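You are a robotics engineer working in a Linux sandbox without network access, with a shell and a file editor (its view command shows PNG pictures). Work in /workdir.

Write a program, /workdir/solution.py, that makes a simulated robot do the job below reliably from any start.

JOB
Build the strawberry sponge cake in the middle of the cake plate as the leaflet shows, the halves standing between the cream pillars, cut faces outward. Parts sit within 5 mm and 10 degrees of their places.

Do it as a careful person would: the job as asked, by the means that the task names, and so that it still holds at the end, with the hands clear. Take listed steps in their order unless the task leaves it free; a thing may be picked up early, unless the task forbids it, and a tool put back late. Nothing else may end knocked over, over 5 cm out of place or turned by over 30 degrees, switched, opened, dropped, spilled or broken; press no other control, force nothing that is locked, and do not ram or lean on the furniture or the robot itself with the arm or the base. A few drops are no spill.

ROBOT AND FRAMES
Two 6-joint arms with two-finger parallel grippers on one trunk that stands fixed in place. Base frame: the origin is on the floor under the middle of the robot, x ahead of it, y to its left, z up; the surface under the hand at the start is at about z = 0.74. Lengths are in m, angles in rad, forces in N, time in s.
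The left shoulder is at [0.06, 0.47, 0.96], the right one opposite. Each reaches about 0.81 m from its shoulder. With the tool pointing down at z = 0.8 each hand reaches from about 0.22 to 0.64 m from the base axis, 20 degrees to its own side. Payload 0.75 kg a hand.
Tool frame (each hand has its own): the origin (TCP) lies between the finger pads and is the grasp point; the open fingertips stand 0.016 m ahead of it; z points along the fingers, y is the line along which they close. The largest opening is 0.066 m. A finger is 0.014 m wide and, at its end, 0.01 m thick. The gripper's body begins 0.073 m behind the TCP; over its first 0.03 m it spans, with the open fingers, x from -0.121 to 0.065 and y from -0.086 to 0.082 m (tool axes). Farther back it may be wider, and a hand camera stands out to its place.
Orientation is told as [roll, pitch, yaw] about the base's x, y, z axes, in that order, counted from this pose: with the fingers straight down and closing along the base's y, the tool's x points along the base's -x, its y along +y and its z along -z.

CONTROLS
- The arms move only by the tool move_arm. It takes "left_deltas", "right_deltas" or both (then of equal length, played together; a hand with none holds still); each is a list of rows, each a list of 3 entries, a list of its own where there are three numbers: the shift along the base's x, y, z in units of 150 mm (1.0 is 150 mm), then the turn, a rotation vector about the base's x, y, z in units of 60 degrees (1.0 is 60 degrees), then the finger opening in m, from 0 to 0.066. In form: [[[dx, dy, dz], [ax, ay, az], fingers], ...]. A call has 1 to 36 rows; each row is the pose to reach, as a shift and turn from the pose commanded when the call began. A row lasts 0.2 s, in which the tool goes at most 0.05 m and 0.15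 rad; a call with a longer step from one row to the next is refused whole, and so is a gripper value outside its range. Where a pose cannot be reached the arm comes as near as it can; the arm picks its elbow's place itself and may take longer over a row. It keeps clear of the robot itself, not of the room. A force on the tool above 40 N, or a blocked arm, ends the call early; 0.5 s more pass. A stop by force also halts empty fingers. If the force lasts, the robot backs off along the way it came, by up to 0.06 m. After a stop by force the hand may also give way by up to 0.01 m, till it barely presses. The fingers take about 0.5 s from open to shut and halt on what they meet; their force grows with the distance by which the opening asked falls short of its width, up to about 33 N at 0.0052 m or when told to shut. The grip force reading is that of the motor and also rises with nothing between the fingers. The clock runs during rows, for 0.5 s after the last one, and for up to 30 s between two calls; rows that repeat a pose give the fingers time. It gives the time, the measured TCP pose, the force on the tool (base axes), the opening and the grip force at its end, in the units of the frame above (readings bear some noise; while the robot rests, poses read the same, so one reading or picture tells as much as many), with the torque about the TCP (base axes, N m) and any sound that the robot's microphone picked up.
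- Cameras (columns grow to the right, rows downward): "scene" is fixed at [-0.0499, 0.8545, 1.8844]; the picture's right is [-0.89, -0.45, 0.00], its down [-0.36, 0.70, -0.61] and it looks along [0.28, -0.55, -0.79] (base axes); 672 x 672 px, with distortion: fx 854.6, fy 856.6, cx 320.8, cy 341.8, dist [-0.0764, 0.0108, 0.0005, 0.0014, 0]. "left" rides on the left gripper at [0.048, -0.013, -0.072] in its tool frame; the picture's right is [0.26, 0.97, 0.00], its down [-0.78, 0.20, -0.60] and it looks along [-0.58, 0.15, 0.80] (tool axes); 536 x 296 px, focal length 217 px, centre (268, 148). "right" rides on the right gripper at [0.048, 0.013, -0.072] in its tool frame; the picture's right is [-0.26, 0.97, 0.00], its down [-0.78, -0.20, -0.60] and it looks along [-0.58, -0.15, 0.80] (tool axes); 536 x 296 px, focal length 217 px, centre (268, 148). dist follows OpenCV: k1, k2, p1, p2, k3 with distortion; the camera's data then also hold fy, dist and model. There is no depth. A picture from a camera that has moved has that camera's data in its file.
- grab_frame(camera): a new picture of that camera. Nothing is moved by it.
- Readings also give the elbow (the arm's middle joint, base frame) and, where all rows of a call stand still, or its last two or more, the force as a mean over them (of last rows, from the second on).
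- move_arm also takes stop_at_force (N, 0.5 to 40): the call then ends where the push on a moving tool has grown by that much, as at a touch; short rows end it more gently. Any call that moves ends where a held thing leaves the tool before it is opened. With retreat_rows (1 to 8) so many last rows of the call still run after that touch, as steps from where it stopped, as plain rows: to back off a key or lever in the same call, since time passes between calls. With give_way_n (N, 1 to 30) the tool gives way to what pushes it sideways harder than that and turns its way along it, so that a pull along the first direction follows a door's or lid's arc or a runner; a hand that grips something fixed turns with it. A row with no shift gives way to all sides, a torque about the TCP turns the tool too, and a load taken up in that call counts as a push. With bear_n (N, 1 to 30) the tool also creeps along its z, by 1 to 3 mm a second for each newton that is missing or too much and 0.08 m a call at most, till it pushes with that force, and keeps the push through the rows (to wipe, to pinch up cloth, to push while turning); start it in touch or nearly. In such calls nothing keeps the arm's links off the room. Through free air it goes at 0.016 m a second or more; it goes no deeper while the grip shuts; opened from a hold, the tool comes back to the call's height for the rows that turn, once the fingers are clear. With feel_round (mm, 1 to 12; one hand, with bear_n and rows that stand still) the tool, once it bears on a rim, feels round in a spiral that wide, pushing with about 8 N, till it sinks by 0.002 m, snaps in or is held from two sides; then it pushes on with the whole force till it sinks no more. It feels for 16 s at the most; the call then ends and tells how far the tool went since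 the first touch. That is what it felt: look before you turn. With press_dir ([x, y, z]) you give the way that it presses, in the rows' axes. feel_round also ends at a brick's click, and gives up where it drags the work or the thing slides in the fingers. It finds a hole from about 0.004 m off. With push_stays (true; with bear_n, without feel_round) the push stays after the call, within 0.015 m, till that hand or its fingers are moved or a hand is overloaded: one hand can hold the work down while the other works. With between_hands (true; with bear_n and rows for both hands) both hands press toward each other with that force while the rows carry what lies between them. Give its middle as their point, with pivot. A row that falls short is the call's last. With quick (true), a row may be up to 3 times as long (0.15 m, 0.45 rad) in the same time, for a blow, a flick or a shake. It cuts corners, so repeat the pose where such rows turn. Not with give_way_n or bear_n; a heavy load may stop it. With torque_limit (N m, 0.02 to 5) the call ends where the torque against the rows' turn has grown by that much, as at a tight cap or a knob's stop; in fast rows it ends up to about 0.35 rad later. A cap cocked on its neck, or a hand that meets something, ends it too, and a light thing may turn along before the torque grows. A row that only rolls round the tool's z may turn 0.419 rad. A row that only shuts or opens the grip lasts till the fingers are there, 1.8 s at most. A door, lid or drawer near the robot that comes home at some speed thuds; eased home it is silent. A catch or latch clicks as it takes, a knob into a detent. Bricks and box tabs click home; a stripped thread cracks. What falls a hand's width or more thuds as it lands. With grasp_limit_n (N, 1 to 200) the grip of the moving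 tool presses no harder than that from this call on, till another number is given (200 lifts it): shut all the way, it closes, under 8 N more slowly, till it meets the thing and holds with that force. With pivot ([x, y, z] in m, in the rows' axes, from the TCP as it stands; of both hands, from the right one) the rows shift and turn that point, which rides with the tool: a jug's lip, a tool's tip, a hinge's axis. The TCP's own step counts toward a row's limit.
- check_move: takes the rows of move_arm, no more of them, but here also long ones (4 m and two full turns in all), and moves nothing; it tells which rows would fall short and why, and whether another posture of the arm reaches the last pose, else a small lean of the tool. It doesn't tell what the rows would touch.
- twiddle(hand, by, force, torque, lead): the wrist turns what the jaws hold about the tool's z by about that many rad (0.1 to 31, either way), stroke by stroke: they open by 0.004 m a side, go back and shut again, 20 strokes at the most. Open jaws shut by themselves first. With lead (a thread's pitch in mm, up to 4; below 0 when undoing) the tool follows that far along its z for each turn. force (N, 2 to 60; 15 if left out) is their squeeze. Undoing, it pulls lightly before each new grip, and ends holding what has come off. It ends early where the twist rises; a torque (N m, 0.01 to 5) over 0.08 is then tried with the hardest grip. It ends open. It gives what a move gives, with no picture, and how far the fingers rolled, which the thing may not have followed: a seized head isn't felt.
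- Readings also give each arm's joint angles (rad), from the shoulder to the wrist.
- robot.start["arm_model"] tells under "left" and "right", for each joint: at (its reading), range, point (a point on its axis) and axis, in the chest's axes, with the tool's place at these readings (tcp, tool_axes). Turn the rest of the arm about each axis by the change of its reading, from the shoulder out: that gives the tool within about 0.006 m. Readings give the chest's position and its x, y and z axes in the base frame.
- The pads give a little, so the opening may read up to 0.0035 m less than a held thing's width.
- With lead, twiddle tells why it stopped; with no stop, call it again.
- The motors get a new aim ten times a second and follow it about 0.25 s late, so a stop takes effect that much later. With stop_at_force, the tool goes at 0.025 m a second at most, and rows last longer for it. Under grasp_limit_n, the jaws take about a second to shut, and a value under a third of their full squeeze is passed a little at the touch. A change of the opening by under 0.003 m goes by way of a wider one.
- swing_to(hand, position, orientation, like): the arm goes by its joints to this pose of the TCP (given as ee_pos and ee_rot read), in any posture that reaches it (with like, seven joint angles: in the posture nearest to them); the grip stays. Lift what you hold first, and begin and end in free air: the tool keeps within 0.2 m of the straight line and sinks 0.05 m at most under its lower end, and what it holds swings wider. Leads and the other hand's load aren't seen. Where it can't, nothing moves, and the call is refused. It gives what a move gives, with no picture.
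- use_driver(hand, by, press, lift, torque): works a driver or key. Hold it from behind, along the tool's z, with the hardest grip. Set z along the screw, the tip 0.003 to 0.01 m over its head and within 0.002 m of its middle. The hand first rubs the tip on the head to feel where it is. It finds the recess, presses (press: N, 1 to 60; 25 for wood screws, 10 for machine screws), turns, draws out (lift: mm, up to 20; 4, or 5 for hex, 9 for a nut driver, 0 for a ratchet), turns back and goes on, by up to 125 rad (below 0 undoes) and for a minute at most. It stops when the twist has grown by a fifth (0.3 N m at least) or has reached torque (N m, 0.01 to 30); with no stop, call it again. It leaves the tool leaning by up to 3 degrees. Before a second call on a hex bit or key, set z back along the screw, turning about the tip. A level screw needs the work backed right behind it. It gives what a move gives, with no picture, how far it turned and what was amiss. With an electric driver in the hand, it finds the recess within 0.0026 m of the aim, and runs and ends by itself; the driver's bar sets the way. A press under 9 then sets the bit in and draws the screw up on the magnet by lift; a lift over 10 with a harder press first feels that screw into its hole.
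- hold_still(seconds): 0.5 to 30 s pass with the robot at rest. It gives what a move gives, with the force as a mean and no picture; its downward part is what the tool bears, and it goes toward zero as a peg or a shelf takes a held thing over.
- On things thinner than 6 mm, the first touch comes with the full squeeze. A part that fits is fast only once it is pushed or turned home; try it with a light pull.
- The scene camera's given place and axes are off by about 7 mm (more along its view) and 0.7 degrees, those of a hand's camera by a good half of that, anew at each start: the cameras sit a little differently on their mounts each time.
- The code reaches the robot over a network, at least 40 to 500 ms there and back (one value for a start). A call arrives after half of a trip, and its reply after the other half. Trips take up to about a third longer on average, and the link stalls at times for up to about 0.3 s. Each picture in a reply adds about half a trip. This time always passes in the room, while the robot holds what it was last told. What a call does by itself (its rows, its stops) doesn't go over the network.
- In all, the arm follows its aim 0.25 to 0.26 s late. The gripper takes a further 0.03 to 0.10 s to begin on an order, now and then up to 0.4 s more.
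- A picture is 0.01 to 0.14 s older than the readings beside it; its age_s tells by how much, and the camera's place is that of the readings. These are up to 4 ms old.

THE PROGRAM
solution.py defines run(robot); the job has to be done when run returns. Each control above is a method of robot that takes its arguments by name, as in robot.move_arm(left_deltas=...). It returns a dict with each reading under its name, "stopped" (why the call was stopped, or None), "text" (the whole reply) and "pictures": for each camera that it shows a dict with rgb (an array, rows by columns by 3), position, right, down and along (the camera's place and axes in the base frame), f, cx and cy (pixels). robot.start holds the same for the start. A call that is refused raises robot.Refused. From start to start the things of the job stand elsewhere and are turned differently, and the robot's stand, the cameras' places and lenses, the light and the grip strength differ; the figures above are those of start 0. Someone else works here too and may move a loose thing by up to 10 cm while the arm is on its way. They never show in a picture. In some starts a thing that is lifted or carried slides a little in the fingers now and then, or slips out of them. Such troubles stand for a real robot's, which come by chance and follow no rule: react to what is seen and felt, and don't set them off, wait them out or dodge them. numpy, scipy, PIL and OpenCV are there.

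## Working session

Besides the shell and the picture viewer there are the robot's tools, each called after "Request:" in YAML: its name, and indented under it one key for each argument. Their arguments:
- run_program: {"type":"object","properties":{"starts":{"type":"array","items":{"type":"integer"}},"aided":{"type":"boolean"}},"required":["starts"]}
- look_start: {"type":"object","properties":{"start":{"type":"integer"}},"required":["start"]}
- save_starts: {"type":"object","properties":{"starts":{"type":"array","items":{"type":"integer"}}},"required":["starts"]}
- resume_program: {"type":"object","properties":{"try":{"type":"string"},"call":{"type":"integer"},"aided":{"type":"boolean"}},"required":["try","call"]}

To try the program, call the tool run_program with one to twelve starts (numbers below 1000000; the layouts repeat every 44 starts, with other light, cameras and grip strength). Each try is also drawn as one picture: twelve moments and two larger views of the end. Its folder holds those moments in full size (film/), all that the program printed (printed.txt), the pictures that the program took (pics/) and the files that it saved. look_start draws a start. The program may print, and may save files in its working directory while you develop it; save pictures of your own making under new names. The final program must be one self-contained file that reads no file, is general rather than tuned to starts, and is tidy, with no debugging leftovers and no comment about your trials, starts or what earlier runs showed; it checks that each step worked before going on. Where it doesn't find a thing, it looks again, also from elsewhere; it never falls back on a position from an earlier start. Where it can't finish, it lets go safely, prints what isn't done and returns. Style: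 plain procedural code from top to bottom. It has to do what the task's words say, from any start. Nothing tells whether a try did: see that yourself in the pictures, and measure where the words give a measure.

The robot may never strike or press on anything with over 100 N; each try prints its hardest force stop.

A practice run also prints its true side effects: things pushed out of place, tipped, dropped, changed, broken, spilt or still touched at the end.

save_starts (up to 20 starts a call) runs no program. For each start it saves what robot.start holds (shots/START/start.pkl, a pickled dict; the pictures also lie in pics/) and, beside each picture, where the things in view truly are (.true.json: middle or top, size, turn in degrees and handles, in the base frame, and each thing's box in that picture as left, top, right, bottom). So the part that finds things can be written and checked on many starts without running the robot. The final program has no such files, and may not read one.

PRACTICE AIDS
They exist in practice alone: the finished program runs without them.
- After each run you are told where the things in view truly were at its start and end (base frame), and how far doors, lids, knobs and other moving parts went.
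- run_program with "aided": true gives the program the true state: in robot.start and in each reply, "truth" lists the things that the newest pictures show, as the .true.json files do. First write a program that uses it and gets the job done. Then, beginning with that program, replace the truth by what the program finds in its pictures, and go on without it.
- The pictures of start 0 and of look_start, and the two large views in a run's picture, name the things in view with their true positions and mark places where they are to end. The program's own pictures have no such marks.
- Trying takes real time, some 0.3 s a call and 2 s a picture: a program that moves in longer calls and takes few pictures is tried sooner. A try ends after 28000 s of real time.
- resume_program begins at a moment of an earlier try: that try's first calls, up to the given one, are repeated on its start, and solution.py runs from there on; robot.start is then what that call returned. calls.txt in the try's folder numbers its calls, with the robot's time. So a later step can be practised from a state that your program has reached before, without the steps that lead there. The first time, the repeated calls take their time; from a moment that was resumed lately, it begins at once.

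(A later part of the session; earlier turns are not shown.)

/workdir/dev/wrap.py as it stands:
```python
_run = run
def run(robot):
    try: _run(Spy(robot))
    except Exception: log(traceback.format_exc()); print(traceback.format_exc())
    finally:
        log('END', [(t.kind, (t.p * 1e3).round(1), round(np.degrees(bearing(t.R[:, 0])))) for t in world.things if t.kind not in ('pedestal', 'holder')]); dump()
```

Request:
run_program:
  starts: [29,59,69,70,47,48,56,61,62,66,74,68]
  aided: true

```text
start 29: the program ran to its end; ended at 2054 s after 1086 calls; force stops 0; side effects: none; picture: runs/017_start29/film.png
truly, at the start (base frame, m): cake plate middle [0.518, -0.119, 0.745], turned 0.0 degrees; pillared sponge middle [0.635, 0.215, 0.806], turned -90.0 degrees; nested sponge middle [0.633, -0.398, 0.797], turned -90.0 degrees; strawberry half middle [0.623, 0.107, 0.76], turned 104.0 degrees; strawberry half middle [0.391, 0.025, 0.756], turned -156.0 degrees; strawberry half middle [0.692, 0.106, 0.76], turned 130.0 degrees; strawberry half middle [0.478, 0.277, 0.76], turned 63.0 degrees; strawberry half middle [0.502, 0.193, 0.76], turned 77.0 degrees; strawberry half middle [0.423, 0.12, 0.76], turned -165.0 degrees; hulled strawberry middle [0.432, -0.492, 0.76], turned -90.0 degrees; hulled strawberry middle [0.433, -0.426, 0.76], turned -43.0 degrees; hulled strawberry middle [0.446, -0.369, 0.76], turned 101.0 degrees; hulled strawberry middle [0.498, -0.492, 0.76], turned 51.0 degrees; hulled strawberry middle [0.499, -0.426, 0.76], turned 98.0 degrees; hulled strawberry middle [0.499, -0.36, 0.76], turned 145.0 degrees; flower pick middle [0.534, 0.116, 0.787], turned -90.0 degrees
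truly, at the end (base frame, m): cake plate middle [0.518, -0.119, 0.745], turned 0.0 degrees; pillared sponge middle [0.517, -0.12, 0.782], turned -90.0 degrees; nested sponge middle [0.519, -0.119, 0.837], turned -92.0 degrees; strawberry half middle [0.464, -0.151, 0.796], turned -149.0 degrees; strawberry half middle [0.464, -0.091, 0.796], turned 149.0 degrees; hulled strawberry middle [0.545, -0.17, 0.86], turned -89.0 degrees; hulled strawberry middle [0.488, -0.166, 0.86], turned -44.0 degrees; hulled strawberry middle [0.462, -0.119, 0.86], turned 88.0 degrees; hulled strawberry middle [0.573, -0.121, 0.86], turned 51.0 degrees; hulled strawberry middle [0.492, -0.069, 0.86], turned 97.0 degrees; hulled strawberry middle [0.548, -0.073, 0.86], turned 149.0 degrees; sugar rose middle [0.519, -0.119, 0.873], turned -108.0 degrees; topping tray middle [0.558, -0.397, 0.757], turned -90.0 degrees

start 59: the program ran to its end; ended at 1120 s after 727 calls; force stops 0; side effects: none; picture: runs/017_start59/film.png
truly, at the start (base frame, m): cake plate middle [0.626, 0.067, 0.745], turned 13.0 degrees; pillared sponge middle [0.671, 0.364, 0.806], turned -91.0 degrees; nested sponge middle [0.675, -0.254, 0.797], turned -91.0 degrees; strawberry half middle [0.46, 0.516, 0.756], turned -95.0 degrees; strawberry half middle [0.461, 0.437, 0.76], turned -36.0 degrees; strawberry half middle [0.491, 0.247, 0.76], turned -144.0 degrees; strawberry half middle [0.644, 0.492, 0.76], turned 93.0 degrees; strawberry half middle [0.527, 0.41, 0.76], turned 134.0 degrees; strawberry half middle [0.54, 0.343, 0.76], turned 88.0 degrees; hulled strawberry middle [0.473, -0.344, 0.76], turned -91.0 degrees; hulled strawberry middle [0.475, -0.278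, 0.76], turned -44.0 degrees; hulled strawberry middle [0.476, -0.212, 0.76], turned 3.0 degrees; hulled strawberry middle [0.539, -0.346, 0.76], turned 50.0 degrees; hulled strawberry middle [0.558, -0.281, 0.76], turned -165.0 degrees; hulled strawberry middle [0.558, -0.209, 0.76], turned -103.0 degrees; flower pick middle [0.569, 0.265, 0.787], turned -91.0 degrees
truly, at the end (base frame, m): cake plate middle [0.626, 0.067, 0.745], turned 13.0 degrees; pillared sponge middle [0.586, 0.093, 0.782], turned -30.0 degrees; nested sponge middle [0.675, -0.254, 0.797], turned -91.0 degrees; strawberry half middle [0.584, 0.156, 0.796], turned 91.0 degrees; strawberry half middle [0.586, 0.032, 0.796], turned -89.0 degrees; strawberry half middle [0.637, 0.062, 0.796], turned -29.0 degrees; strawberry half middle [0.636, 0.123, 0.796], turned 31.0 degrees; strawberry half middle [0.533, 0.063, 0.796], turned -151.0 degrees; strawberry half middle [0.532, 0.123, 0.796], turned 149.0 degrees; hulled strawberry middle [0.473, -0.344, 0.76], turned -91.0 degrees; hulled strawberry middle [0.475, -0.278, 0.76], turned -44.0 degrees; hulled strawberry middle [0.476, -0.212, 0.76], turned 3.0 degrees; hulled strawberry middle [0.539, -0.346, 0.76], turned 50.0 degrees; hulled strawberry middle [0.558, -0.281, 0.76], turned -165.0 degrees; hulled strawberry middle [0.558, -0.209, 0.76], turned -103.0 degrees; flower pick middle [0.569, 0.265, 0.787], turned -90.0 degrees
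Not finished: a half cannot be found

start 69: the program ran to its end; ended at 1693 s after 857 calls; force stops 0; side effects: none; picture: runs/017_start69/film.png
truly, at the start (base frame, m): cake plate middle [0.613, 0.052, 0.745], turned -95.0 degrees; pillared sponge middle [0.685, 0.365, 0.806], turned -90.0 degrees; nested sponge middle [0.685, -0.245, 0.797], turned -90.0 degrees; strawberry half middle [0.435, 0.543, 0.756], turned -17.0 degrees; strawberry half middle [0.416, 0.288, 0.756], turned -107.0 degrees; strawberry half middle [0.419, 0.38, 0.756], turned 129.0 degrees; strawberry half middle [0.48, 0.253, 0.76], turned 5.0 degrees; strawberry half middle [0.527, 0.254, 0.76], turned 70.0 degrees; strawberry half middle [0.626, 0.542, 0.756], turned -20.0 degrees; hulled strawberry middle [0.485, -0.34, 0.76], turned -90.0 degrees; hulled strawberry middle [0.485, -0.274, 0.76], turned -43.0 degrees; hulled strawberry middle [0.485, -0.208, 0.76], turned 4.0 degrees; hulled strawberry middle [0.551, -0.34, 0.76], turned 51.0 degrees; hulled strawberry middle [0.551, -0.274, 0.76], turned 98.0 degrees; hulled strawberry middle [0.551, -0.208, 0.76], turned 145.0 degrees; flower pick middle [0.584, 0.266, 0.787], turned -90.0 degrees
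truly, at the end (base frame, m): cake plate middle [0.613, 0.052, 0.745], turned -95.0 degrees; pillared sponge middle [0.614, 0.053, 0.782], turned 90.0 degrees; nested sponge middle [0.615, 0.051, 0.837], turned -90.0 degrees; strawberry half middle [0.616, 0.115, 0.796], turned 91.0 degrees; strawberry half middle [0.561, 0.086, 0.796], turned 151.0 degrees; hulled strawberry middle [0.588, 0.1, 0.86], turned -89.0 degrees; hulled strawberry middle [0.644, 0.099, 0.86], turned -43.0 degrees; hulled strawberry middle [0.558, 0.051, 0.86], turned -26.0 degrees; hulled strawberry middle [0.643, 0.004, 0.86], turned 36.0 degrees; hulled strawberry middle [0.588, 0.001, 0.86], turned 68.0 degrees; hulled strawberry middle [0.672, 0.05, 0.86], turned 131.0 degrees; flower pick middle [0.615, 0.051, 0.831], turned -80.0 degrees; sugar rose middle [0.615, 0.051, 0.873], turned 1.0 degrees

start 70: the program ran to its end; ended at 1324 s after 740 calls; force stops 0; side effects: none; picture: runs/017_start70/film.png
truly, at the start (base frame, m): cake plate middle [0.588, -0.021, 0.745], turned 3.0 degrees; pillared sponge middle [0.619, 0.27, 0.806], turned -91.0 degrees; nested sponge middle [0.619, -0.316, 0.797], turned -91.0 degrees; strawberry half middle [0.464, 0.241, 0.76], turned 45.0 degrees; strawberry half middle [0.403, 0.168, 0.76], turned -148.0 degrees; strawberry half middle [0.475, 0.296, 0.76], turned -83.0 degrees; strawberry half middle [0.606, 0.152, 0.76], turned 180.0 degrees; strawberry half middle [0.444, 0.181, 0.76], turned 162.0 degrees; strawberry half middle [0.512, 0.47, 0.756], turned -69.0 degrees; hulled strawberry middle [0.418, -0.409, 0.76], turned -91.0 degrees; hulled strawberry middle [0.419, -0.343, 0.76], turned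 -44.0 degrees; hulled strawberry middle [0.419, -0.279, 0.76], turned 6.0 degrees; hulled strawberry middle [0.484, -0.41, 0.76], turned 50.0 degrees; hulled strawberry middle [0.485, -0.344, 0.76], turned 97.0 degrees; hulled strawberry middle [0.485, -0.278, 0.76], turned 144.0 degrees; flower pick middle [0.517, 0.172, 0.787], turned -91.0 degrees
truly, at the end (base frame, m): cake plate middle [0.588, -0.021, 0.745], turned 3.0 degrees; pillared sponge middle [0.59, -0.021, 0.782], turned 150.0 degrees; nested sponge middle [0.59, -0.021, 0.837], turned -90.0 degrees; hulled strawberry middle [0.561, 0.028, 0.86], turned -136.0 degrees; hulled strawberry middle [0.533, -0.021, 0.86], turned -59.0 degrees; hulled strawberry middle [0.561, -0.071, 0.86], turned -69.0 degrees; hulled strawberry middle [0.646, -0.021, 0.86], turned 6.0 degrees; hulled strawberry middle [0.617, 0.028, 0.86], turned 53.0 degrees; hulled strawberry middle [0.618, -0.069, 0.86], turned 114.0 degrees; sugar rose middle [0.589, -0.021, 0.873], turned 48.0 degrees

start 47: the program ran to its end; ended at 1279 s after 728 calls; force stops 0; side effects: none; picture: runs/017_start47/film.png
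truly, at the start (base frame, m): cake plate middle [0.399, 0.008, 0.745], turned 3.0 degrees; pillared sponge middle [0.535, 0.315, 0.806], turned -90.0 degrees; nested sponge middle [0.535, -0.295, 0.797], turned -90.0 degrees; strawberry half middle [0.331, 0.321, 0.76], turned -27.0 degrees; strawberry half middle [0.259, 0.464, 0.756], turned -47.0 degrees; strawberry half middle [0.553, 0.018, 0.756], turned 155.0 degrees; strawberry half middle [0.362, 0.187, 0.76], turned 106.0 degrees; strawberry half middle [0.525, 0.426, 0.76], turned 22.0 degrees; strawberry half middle [0.496, 0.513, 0.756], turned 83.0 degrees; hulled strawberry middle [0.335, -0.39, 0.76], turned -90.0 degrees; hulled strawberry middle [0.335, -0.324, 0.76], turned -43.0 degrees; hulled strawberry middle [0.335, -0.258, 0.76], turned 4.0 degrees; hulled strawberry middle [0.401, -0.39, 0.76], turned 51.0 degrees; hulled strawberry middle [0.403, -0.31, 0.76], turned 178.0 degrees; hulled strawberry middle [0.414, -0.253, 0.76], turned 162.0 degrees; flower pick middle [0.434, 0.216, 0.787], turned -90.0 degrees
truly, at the end (base frame, m): cake plate middle [0.399, 0.008, 0.745], turned 3.0 degrees; pillared sponge middle [0.399, 0.007, 0.782], turned 149.0 degrees; nested sponge middle [0.399, 0.007, 0.837], turned -91.0 degrees; strawberry half middle [0.348, 0.038, 0.796], turned 149.0 degrees; strawberry half middle [0.398, 0.07, 0.796], turned 90.0 degrees; hulled strawberry middle [0.37, -0.04, 0.86], turned -90.0 degrees; hulled strawberry middle [0.343, 0.01, 0.86], turned -44.0 degrees; hulled strawberry middle [0.429, 0.055, 0.86], turned -41.0 degrees; hulled strawberry middle [0.424, -0.042, 0.86], turned 51.0 degrees; hulled strawberry middle [0.454, 0.006, 0.86], turned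 178.0 degrees; hulled strawberry middle [0.37, 0.055, 0.86], turned -108.0 degrees; flower pick middle [0.399, 0.008, 0.831], turned -85.0 degrees; sugar rose middle [0.399, 0.007, 0.873], turned -24.0 degrees; filling tray middle [0.46, 0.315, 0.757], turned -90.0 degrees; topping tray middle [0.46, -0.295, 0.757], turned -90.0 degrees

start 48: the program ran to its end; ended at 1507 s after 821 calls; force stops 0; side effects: none; picture: runs/017_start48/film.png
truly, at the start (base frame, m): cake plate middle [0.517, 0.064, 0.745], turned 13.0 degrees; pillared sponge middle [0.635, 0.365, 0.806], turned -90.0 degrees; nested sponge middle [0.629, -0.233, 0.797], turned -91.0 degrees; strawberry half middle [0.515, 0.337, 0.76], turned 14.0 degrees; strawberry half middle [0.493, 0.481, 0.76], turned 31.0 degrees; strawberry half middle [0.409, 0.358, 0.76], turned -167.0 degrees; strawberry half middle [0.624, 0.243, 0.76], turned 56.0 degrees; strawberry half middle [0.45, 0.269, 0.76], turned 133.0 degrees; strawberry half middle [0.367, 0.299, 0.756], turned 141.0 degrees; hulled strawberry middle [0.428, -0.326, 0.76], turned -91.0 degrees; hulled strawberry middle [0.443, -0.262, 0.76], turned -20.0 degrees; hulled strawberry middle [0.43, -0.197, 0.76], turned 3.0 degrees; hulled strawberry middle [0.494, -0.326, 0.76], turned 50.0 degrees; hulled strawberry middle [0.494, -0.26, 0.76], turned 97.0 degrees; hulled strawberry middle [0.495, -0.194, 0.76], turned 144.0 degrees; flower pick middle [0.534, 0.266, 0.787], turned -90.0 degrees
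truly, at the end (base frame, m): cake plate middle [0.517, 0.064, 0.745], turned 13.0 degrees; pillared sponge middle [0.519, 0.064, 0.782], turned 89.0 degrees; nested sponge middle [0.517, 0.066, 0.837], turned -91.0 degrees; hulled strawberry middle [0.46, 0.066, 0.86], turned -135.0 degrees; hulled strawberry middle [0.573, 0.065, 0.86], turned -50.0 degrees; hulled strawberry middle [0.489, 0.115, 0.86], turned -43.0 degrees; hulled strawberry middle [0.547, 0.115, 0.86], turned 45.0 degrees; hulled strawberry middle [0.49, 0.017, 0.86], turned 98.0 degrees; hulled strawberry middle [0.543, 0.017, 0.86], turned 115.0 degrees; flower pick middle [0.517, 0.065, 0.831], turned -89.0 degrees; sugar rose middle [0.516, 0.065, 0.873], turned -62.0 degrees

start 56: the program ran to its end; ended at 1331 s after 792 calls; force stops 0; side effects: none; picture: runs/017_start56/film.png
truly, at the start (base frame, m): cake plate middle [0.551, 0.045, 0.745], turned -1.0 degrees; pillared sponge middle [0.585, 0.365, 0.806], turned -90.0 degrees; nested sponge middle [0.585, -0.245, 0.797], turned -90.0 degrees; strawberry half middle [0.411, 0.573, 0.756], turned 101.0 degrees; strawberry half middle [0.334, 0.514, 0.756], turned -159.0 degrees; strawberry half middle [0.477, 0.355, 0.76], turned 36.0 degrees; strawberry half middle [0.369, 0.369, 0.76], turned -98.0 degrees; strawberry half middle [0.64, 0.24, 0.76], turned 135.0 degrees; strawberry half middle [0.424, 0.285, 0.76], turned 64.0 degrees; hulled strawberry middle [0.385, -0.34, 0.76], turned -90.0 degrees; hulled strawberry middle [0.385, -0.274, 0.76], turned -43.0 degrees; hulled strawberry middle [0.385, -0.208, 0.76], turned 4.0 degrees; hulled strawberry middle [0.451, -0.34, 0.76], turned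 51.0 degrees; hulled strawberry middle [0.451, -0.208, 0.76], turned 145.0 degrees; flower pick middle [0.484, 0.266, 0.787], turned -90.0 degrees; sugar rose middle [0.319, -0.146, 0.753], turned 161.0 degrees
truly, at the end (base frame, m): cake plate middle [0.551, 0.045, 0.745], turned -1.0 degrees; pillared sponge middle [0.552, 0.045, 0.782], turned 91.0 degrees; nested sponge middle [0.554, 0.044, 0.837], turned -89.0 degrees; strawberry half middle [0.55, 0.106, 0.796], turned 89.0 degrees; hulled strawberry middle [0.525, 0.093, 0.86], turned -119.0 degrees; hulled strawberry middle [0.61, 0.045, 0.86], turned -44.0 degrees; hulled strawberry middle [0.499, 0.044, 0.86], turned 48.0 degrees; hulled strawberry middle [0.582, 0.092, 0.86], turned 52.0 degrees; hulled strawberry middle [0.583, -0.002, 0.86], turned 172.0 degrees; hulled strawberry middle [0.526, -0.005, 0.86], turned 130.0 degrees; flower pick middle [0.555, 0.044, 0.831], turned -102.0 degrees; sugar rose middle [0.555, 0.045, 0.873], turned -15.0 degrees; filling tray middle [0.51, 0.365, 0.757], turned -90.0 degrees

start 61: the program ran to its end; ended at 1444 s after 857 calls; force stops 0; side effects: none; picture: runs/017_start61/film.png
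truly, at the start (base frame, m): cake plate middle [0.51, -0.104, 0.745], turned -16.0 degrees; pillared sponge middle [0.623, 0.199, 0.806], turned -94.0 degrees; nested sponge middle [0.628, -0.4, 0.797], turned -91.0 degrees; strawberry half middle [0.408, 0.29, 0.76], turned -99.0 degrees; strawberry half middle [0.47, 0.286, 0.76], turned 79.0 degrees; strawberry half middle [0.459, 0.422, 0.756], turned 16.0 degrees; strawberry half middle [0.43, 0.102, 0.76], turned -129.0 degrees; strawberry half middle [0.61, 0.318, 0.76], turned 106.0 degrees; strawberry half middle [0.569, 0.394, 0.756], turned -120.0 degrees; hulled strawberry middle [0.426, -0.491, 0.76], turned -91.0 degrees; hulled strawberry middle [0.428, -0.425, 0.76], turned -44.0 degrees; hulled strawberry middle [0.429, -0.359, 0.76], turned 3.0 degrees; hulled strawberry middle [0.492, -0.493, 0.76], turned 50.0 degrees; hulled strawberry middle [0.494, -0.427, 0.76], turned 97.0 degrees; hulled strawberry middle [0.495, -0.361, 0.76], turned 144.0 degrees; flower pick middle [0.516, 0.107, 0.787], turned -94.0 degrees
truly, at the end (base frame, m): cake plate middle [0.51, -0.103, 0.745], turned -16.0 degrees; pillared sponge middle [0.511, -0.103, 0.782], turned 30.0 degrees; nested sponge middle [0.511, -0.102, 0.837], turned -90.0 degrees; strawberry half middle [0.511, -0.041, 0.796], turned 90.0 degrees; strawberry half middle [0.458, -0.134, 0.796], turned -151.0 degrees; strawberry half middle [0.457, -0.07, 0.796], turned 149.0 degrees; hulled strawberry middle [0.483, -0.151, 0.86], turned -89.0 degrees; hulled strawberry middle [0.455, -0.103, 0.86], turned -43.0 degrees; hulled strawberry middle [0.538, -0.151, 0.86], turned 3.0 degrees; hulled strawberry middle [0.568, -0.103, 0.86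], turned 50.0 degrees; hulled strawberry middle [0.483, -0.054, 0.86], turned 97.0 degrees; hulled strawberry middle [0.539, -0.054, 0.86], turned 143.0 degrees; flower pick middle [0.511, -0.102, 0.831], turned -77.0 degrees; sugar rose middle [0.511, -0.102, 0.873], turned -134.0 degrees; topping tray middle [0.553, -0.399, 0.757], turned -91.0 degrees

start 62: the program ran to its end; ended at 1184 s after 672 calls; force stops 0; side effects: none; picture: runs/017_start62/film.png
truly, at the start (base frame, m): cake plate middle [0.456, -0.035, 0.745], turned -1.0 degrees; pillared sponge middle [0.469, 0.269, 0.806], turned -93.0 degrees; nested sponge middle [0.485, -0.345, 0.797], turned -90.0 degrees; strawberry half middle [0.334, 0.28, 0.76], turned -4.0 degrees; strawberry half middle [0.349, 0.347, 0.76], turned 26.0 degrees; strawberry half middle [0.344, 0.469, 0.756], turned -120.0 degrees; strawberry half middle [0.444, 0.395, 0.76], turned -106.0 degrees; strawberry half middle [0.469, 0.143, 0.76], turned 125.0 degrees; strawberry half middle [0.386, 0.396, 0.76], turned -120.0 degrees; hulled strawberry middle [0.285, -0.44, 0.76], turned -90.0 degrees; hulled strawberry middle [0.285, -0.374, 0.76], turned -43.0 degrees; hulled strawberry middle [0.285, -0.308, 0.76], turned 4.0 degrees; hulled strawberry middle [0.351, -0.44, 0.76], turned 51.0 degrees; hulled strawberry middle [0.351, -0.374, 0.76], turned 98.0 degrees; hulled strawberry middle [0.351, -0.308, 0.76], turned 145.0 degrees; flower pick middle [0.363, 0.176, 0.787], turned -93.0 degrees
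truly, at the end (base frame, m): cake plate middle [0.456, -0.035, 0.745], turned -1.0 degrees; pillared sponge middle [0.456, -0.036, 0.782], turned 149.0 degrees; nested sponge middle [0.457, -0.035, 0.837], turned -92.0 degrees; strawberry half middle [0.402, -0.004, 0.796], turned 150.0 degrees; strawberry half middle [0.401, -0.067, 0.796], turned -150.0 degrees; hulled strawberry middle [0.426, -0.083, 0.86], turned -89.0 degrees; hulled strawberry middle [0.486, 0.013, 0.86], turned -43.0 degrees; hulled strawberry middle [0.402, -0.032, 0.86], turned 3.0 degrees; hulled strawberry middle [0.483, -0.084, 0.86], turned 51.0 degrees; hulled strawberry middle [0.432, 0.015, 0.86], turned 82.0 degrees; hulled strawberry middle [0.512, -0.037, 0.86], turned 99.0 degrees; sugar rose middle [0.457, -0.034, 0.873], turned -97.0 degrees; topping tray middle [0.41, -0.345, 0.757], turned -90.0 degrees; filling tray middle [0.394, 0.274, 0.757], turned -93.0 degrees

start 66: the program ran to its end; ended at 878 s after 505 calls; force stops 0; side effects: none; picture: runs/017_start66/film.png
truly, at the start (base frame, m): cake plate middle [0.428, 0.011, 0.745], turned 7.0 degrees; pillared sponge middle [0.535, 0.315, 0.806], turned -90.0 degrees; nested sponge middle [0.52, -0.342, 0.797], turned -93.0 degrees; strawberry half middle [0.276, 0.22, 0.756], turned 8.0 degrees; strawberry half middle [0.353, 0.503, 0.756], turned 101.0 degrees; strawberry half middle [0.608, 0.195, 0.76], turned -10.0 degrees; strawberry half middle [0.37, 0.391, 0.76], turned -162.0 degrees; strawberry half middle [0.61, 0.108, 0.756], turned -23.0 degrees; strawberry half middle [0.416, 0.413, 0.76], turned -23.0 degrees; hulled strawberry middle [0.315, -0.426, 0.76],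 turned -93.0 degrees; hulled strawberry middle [0.319, -0.36, 0.76], turned -46.0 degrees; hulled strawberry middle [0.323, -0.294, 0.76], turned 1.0 degrees; hulled strawberry middle [0.381, -0.429, 0.76], turned 48.0 degrees; hulled strawberry middle [0.385, -0.363, 0.76], turned 95.0 degrees; hulled strawberry middle [0.389, -0.298, 0.76], turned 142.0 degrees; flower pick middle [0.434, 0.216, 0.787], turned -90.0 degrees
truly, at the end (base frame, m): cake plate middle [0.428, 0.011, 0.745], turned 7.0 degrees; pillared sponge middle [0.428, 0.012, 0.782], turned 89.0 degrees; nested sponge middle [0.527, -0.276, 0.791], turned -93.0 degrees; strawberry half middle [0.375, 0.047, 0.796], turned 151.0 degrees; strawberry half middle [0.426, -0.049, 0.796], turned -91.0 degrees; strawberry half middle [0.431, 0.075, 0.796], turned 88.0 degrees; strawberry half middle [0.482, -0.019, 0.796], turned -32.0 degrees; strawberry half middle [0.483, 0.041, 0.796], turned 30.0 degrees; strawberry half middle [0.373, -0.017, 0.796], turned -151.0 degrees; hulled strawberry middle [0.315, -0.426, 0.76], turned -93.0 degrees; hulled strawberry middle [0.319, -0.36, 0.76], turned -46.0 degrees; hulled strawberry middle [0.323, -0.294, 0.76], turned 1.0 degrees; hulled strawberry middle [0.381, -0.429, 0.76], turned 48.0 degrees; hulled strawberry middle [0.385, -0.363, 0.76], turned 95.0 degrees; hulled strawberry middle [0.389, -0.298, 0.76], turned 142.0 degrees; flower pick middle [0.434, 0.215, 0.787], turned -90.0 degrees
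Not finished: the nested sponge cannot be found

start 74: the program ran to its end; ended at 1789 s after 1001 calls; force stops 0; side effects: none; picture: runs/017_start74/film.png
truly, at the start (base frame, m): cake plate middle [0.545, -0.072, 0.745], turned 5.0 degrees; pillared sponge middle [0.685, 0.265, 0.806], turned -90.0 degrees; nested sponge middle [0.673, -0.36, 0.797], turned -88.0 degrees; strawberry half middle [0.413, 0.165, 0.756], turned 72.0 degrees; strawberry half middle [0.534, 0.184, 0.76], turned 86.0 degrees; strawberry half middle [0.672, 0.141, 0.76], turned 64.0 degrees; strawberry half middle [0.536, 0.439, 0.756], turned -115.0 degrees; strawberry half middle [0.565, 0.319, 0.76], turned 122.0 degrees; strawberry half middle [0.579, 0.378, 0.76], turned -101.0 degrees; hulled strawberry middle [0.477, -0.463, 0.76], turned -88.0 degrees; hulled strawberry middle [0.474, -0.397, 0.76], turned -41.0 degrees; hulled strawberry middle [0.472, -0.331, 0.76], turned 6.0 degrees; hulled strawberry middle [0.543, -0.461, 0.76], turned 53.0 degrees; hulled strawberry middle [0.54, -0.395, 0.76], turned 100.0 degrees; hulled strawberry middle [0.538, -0.329, 0.76], turned 147.0 degrees; flower pick middle [0.584, 0.166, 0.787], turned -90.0 degrees
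truly, at the end (base frame, m): cake plate middle [0.545, -0.072, 0.745], turned 6.0 degrees; pillared sponge middle [0.545, -0.072, 0.782], turned -30.0 degrees; nested sponge middle [0.673, -0.36, 0.797], turned -88.0 degrees; strawberry half middle [0.494, -0.044, 0.796], turned 153.0 degrees; strawberry half middle [0.545, -0.014, 0.796], turned 90.0 degrees; strawberry half middle [0.494, -0.105, 0.796], turned -152.0 degrees; strawberry half middle [0.596, -0.039, 0.796], turned 30.0 degrees; strawberry half middle [0.547, -0.134, 0.796], turned -89.0 degrees; strawberry half middle [0.6, -0.104, 0.796], turned -29.0 degrees; hulled strawberry middle [0.477, -0.463, 0.76], turned -88.0 degrees; hulled strawberry middle [0.474, -0.397, 0.76], turned -41.0 degrees; hulled strawberry middle [0.472, -0.331, 0.76], turned 6.0 degrees; hulled strawberry middle [0.543, -0.461, 0.76], turned 53.0 degrees; hulled strawberry middle [0.54, -0.395, 0.76], turned 100.0 degrees; hulled strawberry middle [0.538, -0.329, 0.76], turned 147.0 degrees; flower pick middle [0.583, 0.166, 0.787], turned -89.0 degrees
Not finished: the half or pillared sponge does not stay in place

start 68: the program ran to its end; ended at 1369 s after 795 calls; force stops 0; side effects: none; picture: runs/017_start68/film.png
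truly, at the start (base frame, m): cake plate middle [0.563, -0.029, 0.745], turned 2.0 degrees; pillared sponge middle [0.635, 0.265, 0.806], turned -90.0 degrees; nested sponge middle [0.625, -0.349, 0.797], turned -93.0 degrees; strawberry half middle [0.369, 0.096, 0.756], turned -110.0 degrees; strawberry half middle [0.505, 0.204, 0.76], turned -15.0 degrees; strawberry half middle [0.459, 0.247, 0.76], turned 21.0 degrees; strawberry half middle [0.532, 0.466, 0.756], turned -25.0 degrees; strawberry half middle [0.455, 0.444, 0.756], turned 122.0 degrees; strawberry half middle [0.496, 0.336, 0.76], turned 26.0 degrees; hulled strawberry middle [0.42, -0.433, 0.76], turned -93.0 degrees; hulled strawberry middle [0.424, -0.367, 0.76], turned -46.0 degrees; hulled strawberry middle [0.427, -0.302, 0.76], turned 1.0 degrees; hulled strawberry middle [0.486, -0.437, 0.76], turned 48.0 degrees; hulled strawberry middle [0.49, -0.371, 0.76], turned 95.0 degrees; hulled strawberry middle [0.493, -0.305, 0.76], turned 142.0 degrees; flower pick middle [0.534, 0.166, 0.787], turned -90.0 degrees
truly, at the end (base frame, m): cake plate middle [0.564, -0.029, 0.745], turned 2.0 degrees; pillared sponge middle [0.566, -0.028, 0.782], turned 89.0 degrees; nested sponge middle [0.566, -0.028, 0.837], turned -91.0 degrees; hulled strawberry middle [0.538, -0.076, 0.86], turned -93.0 degrees; hulled strawberry middle [0.509, -0.028, 0.86], turned -46.0 degrees; hulled strawberry middle [0.539, 0.02, 0.86], turned -14.0 degrees; hulled strawberry middle [0.593, -0.077, 0.86], turned 49.0 degrees; hulled strawberry middle [0.62, -0.029, 0.86], turned 35.0 degrees; hulled strawberry middle [0.594, 0.02, 0.86], turned 52.0 degrees; flower pick middle [0.566, -0.028, 0.831],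 turned -71.0 degrees; sugar rose middle [0.565, -0.028, 0.873], turned 138.0 degrees
```

```bash
cd /workdir; ls; ls runs | tail -30; wc -l src/*.py; cat dev/mk.sh dev/lg.sh dev/an.sh
```

```text
dev
pics
runs
shots
solution.py
src
start0
view
013_start3
014_start0
014_start15
014_start23
014_start29
014_start3
015_start0
015_start23
015_start25
015_start29
016_start0
016_start14
016_start19
016_start2
016_start23
016_start28
016_start29
016_start7
017_start29
017_start47
017_start48
017_start56
017_start59
017_start61
017_start62
017_start66
017_start68
017_start69
017_start70
017_start74
  173 src/10_head.py
   99 src/15_kinds.py
   69 src/20_room.py
  121 src/30_motion.py
  217 src/40_camera.py
  141 src/50_parts.py
   87 src/55_look.py
  208 src/57_find.py
  149 src/60_plan.py
  186 src/70_carry.py
  208 src/80_job.py
   38 src/90_run.py
 1696 total
# usage: mk.sh [test file that replaces run]
cd /workdir; cat src/*.py $1 dev/hook.py dev/wrap.py > solution.py; python3 -m pyflakes solution.py 2>/dev/null | grep -v redefinition; python3 -c "compile(open('solution.py').read(),'s','exec')"
# usage: lg.sh RUN from to [exclude-regex]
sed 's/array//g; s/np.float64//g; s/np.int64//g; s/  */ /g; s/\[ /[/g; s/ \]/]/g' /workdir/runs/$1/log.txt | awk -v a=$2 -v b=$3 '($1+0>=a && $1+0<=b){$2="";$3="";print}' | grep -Ev "${4:-xxxx}" | cut -c1-${5:-170}
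# anomalies of a run
for d in /workdir/runs/$1*; do r=$(basename $d); echo "== $r"; sh /workdir/dev/lg.sh $r ${2:-0} ${3:-99999} xxxx ${4:-140} | awk '/LOST|ASTRAY|STOPPED|BAD|SOUND|stem|in place (half|berry)|Traceback|Error/ || (/OFFSET/ && $3>0.5 && $3<3) || (/stock/ && $0 !~ /0, 0, 0, 0/) {print}' | sed "s/'//g"; done
```

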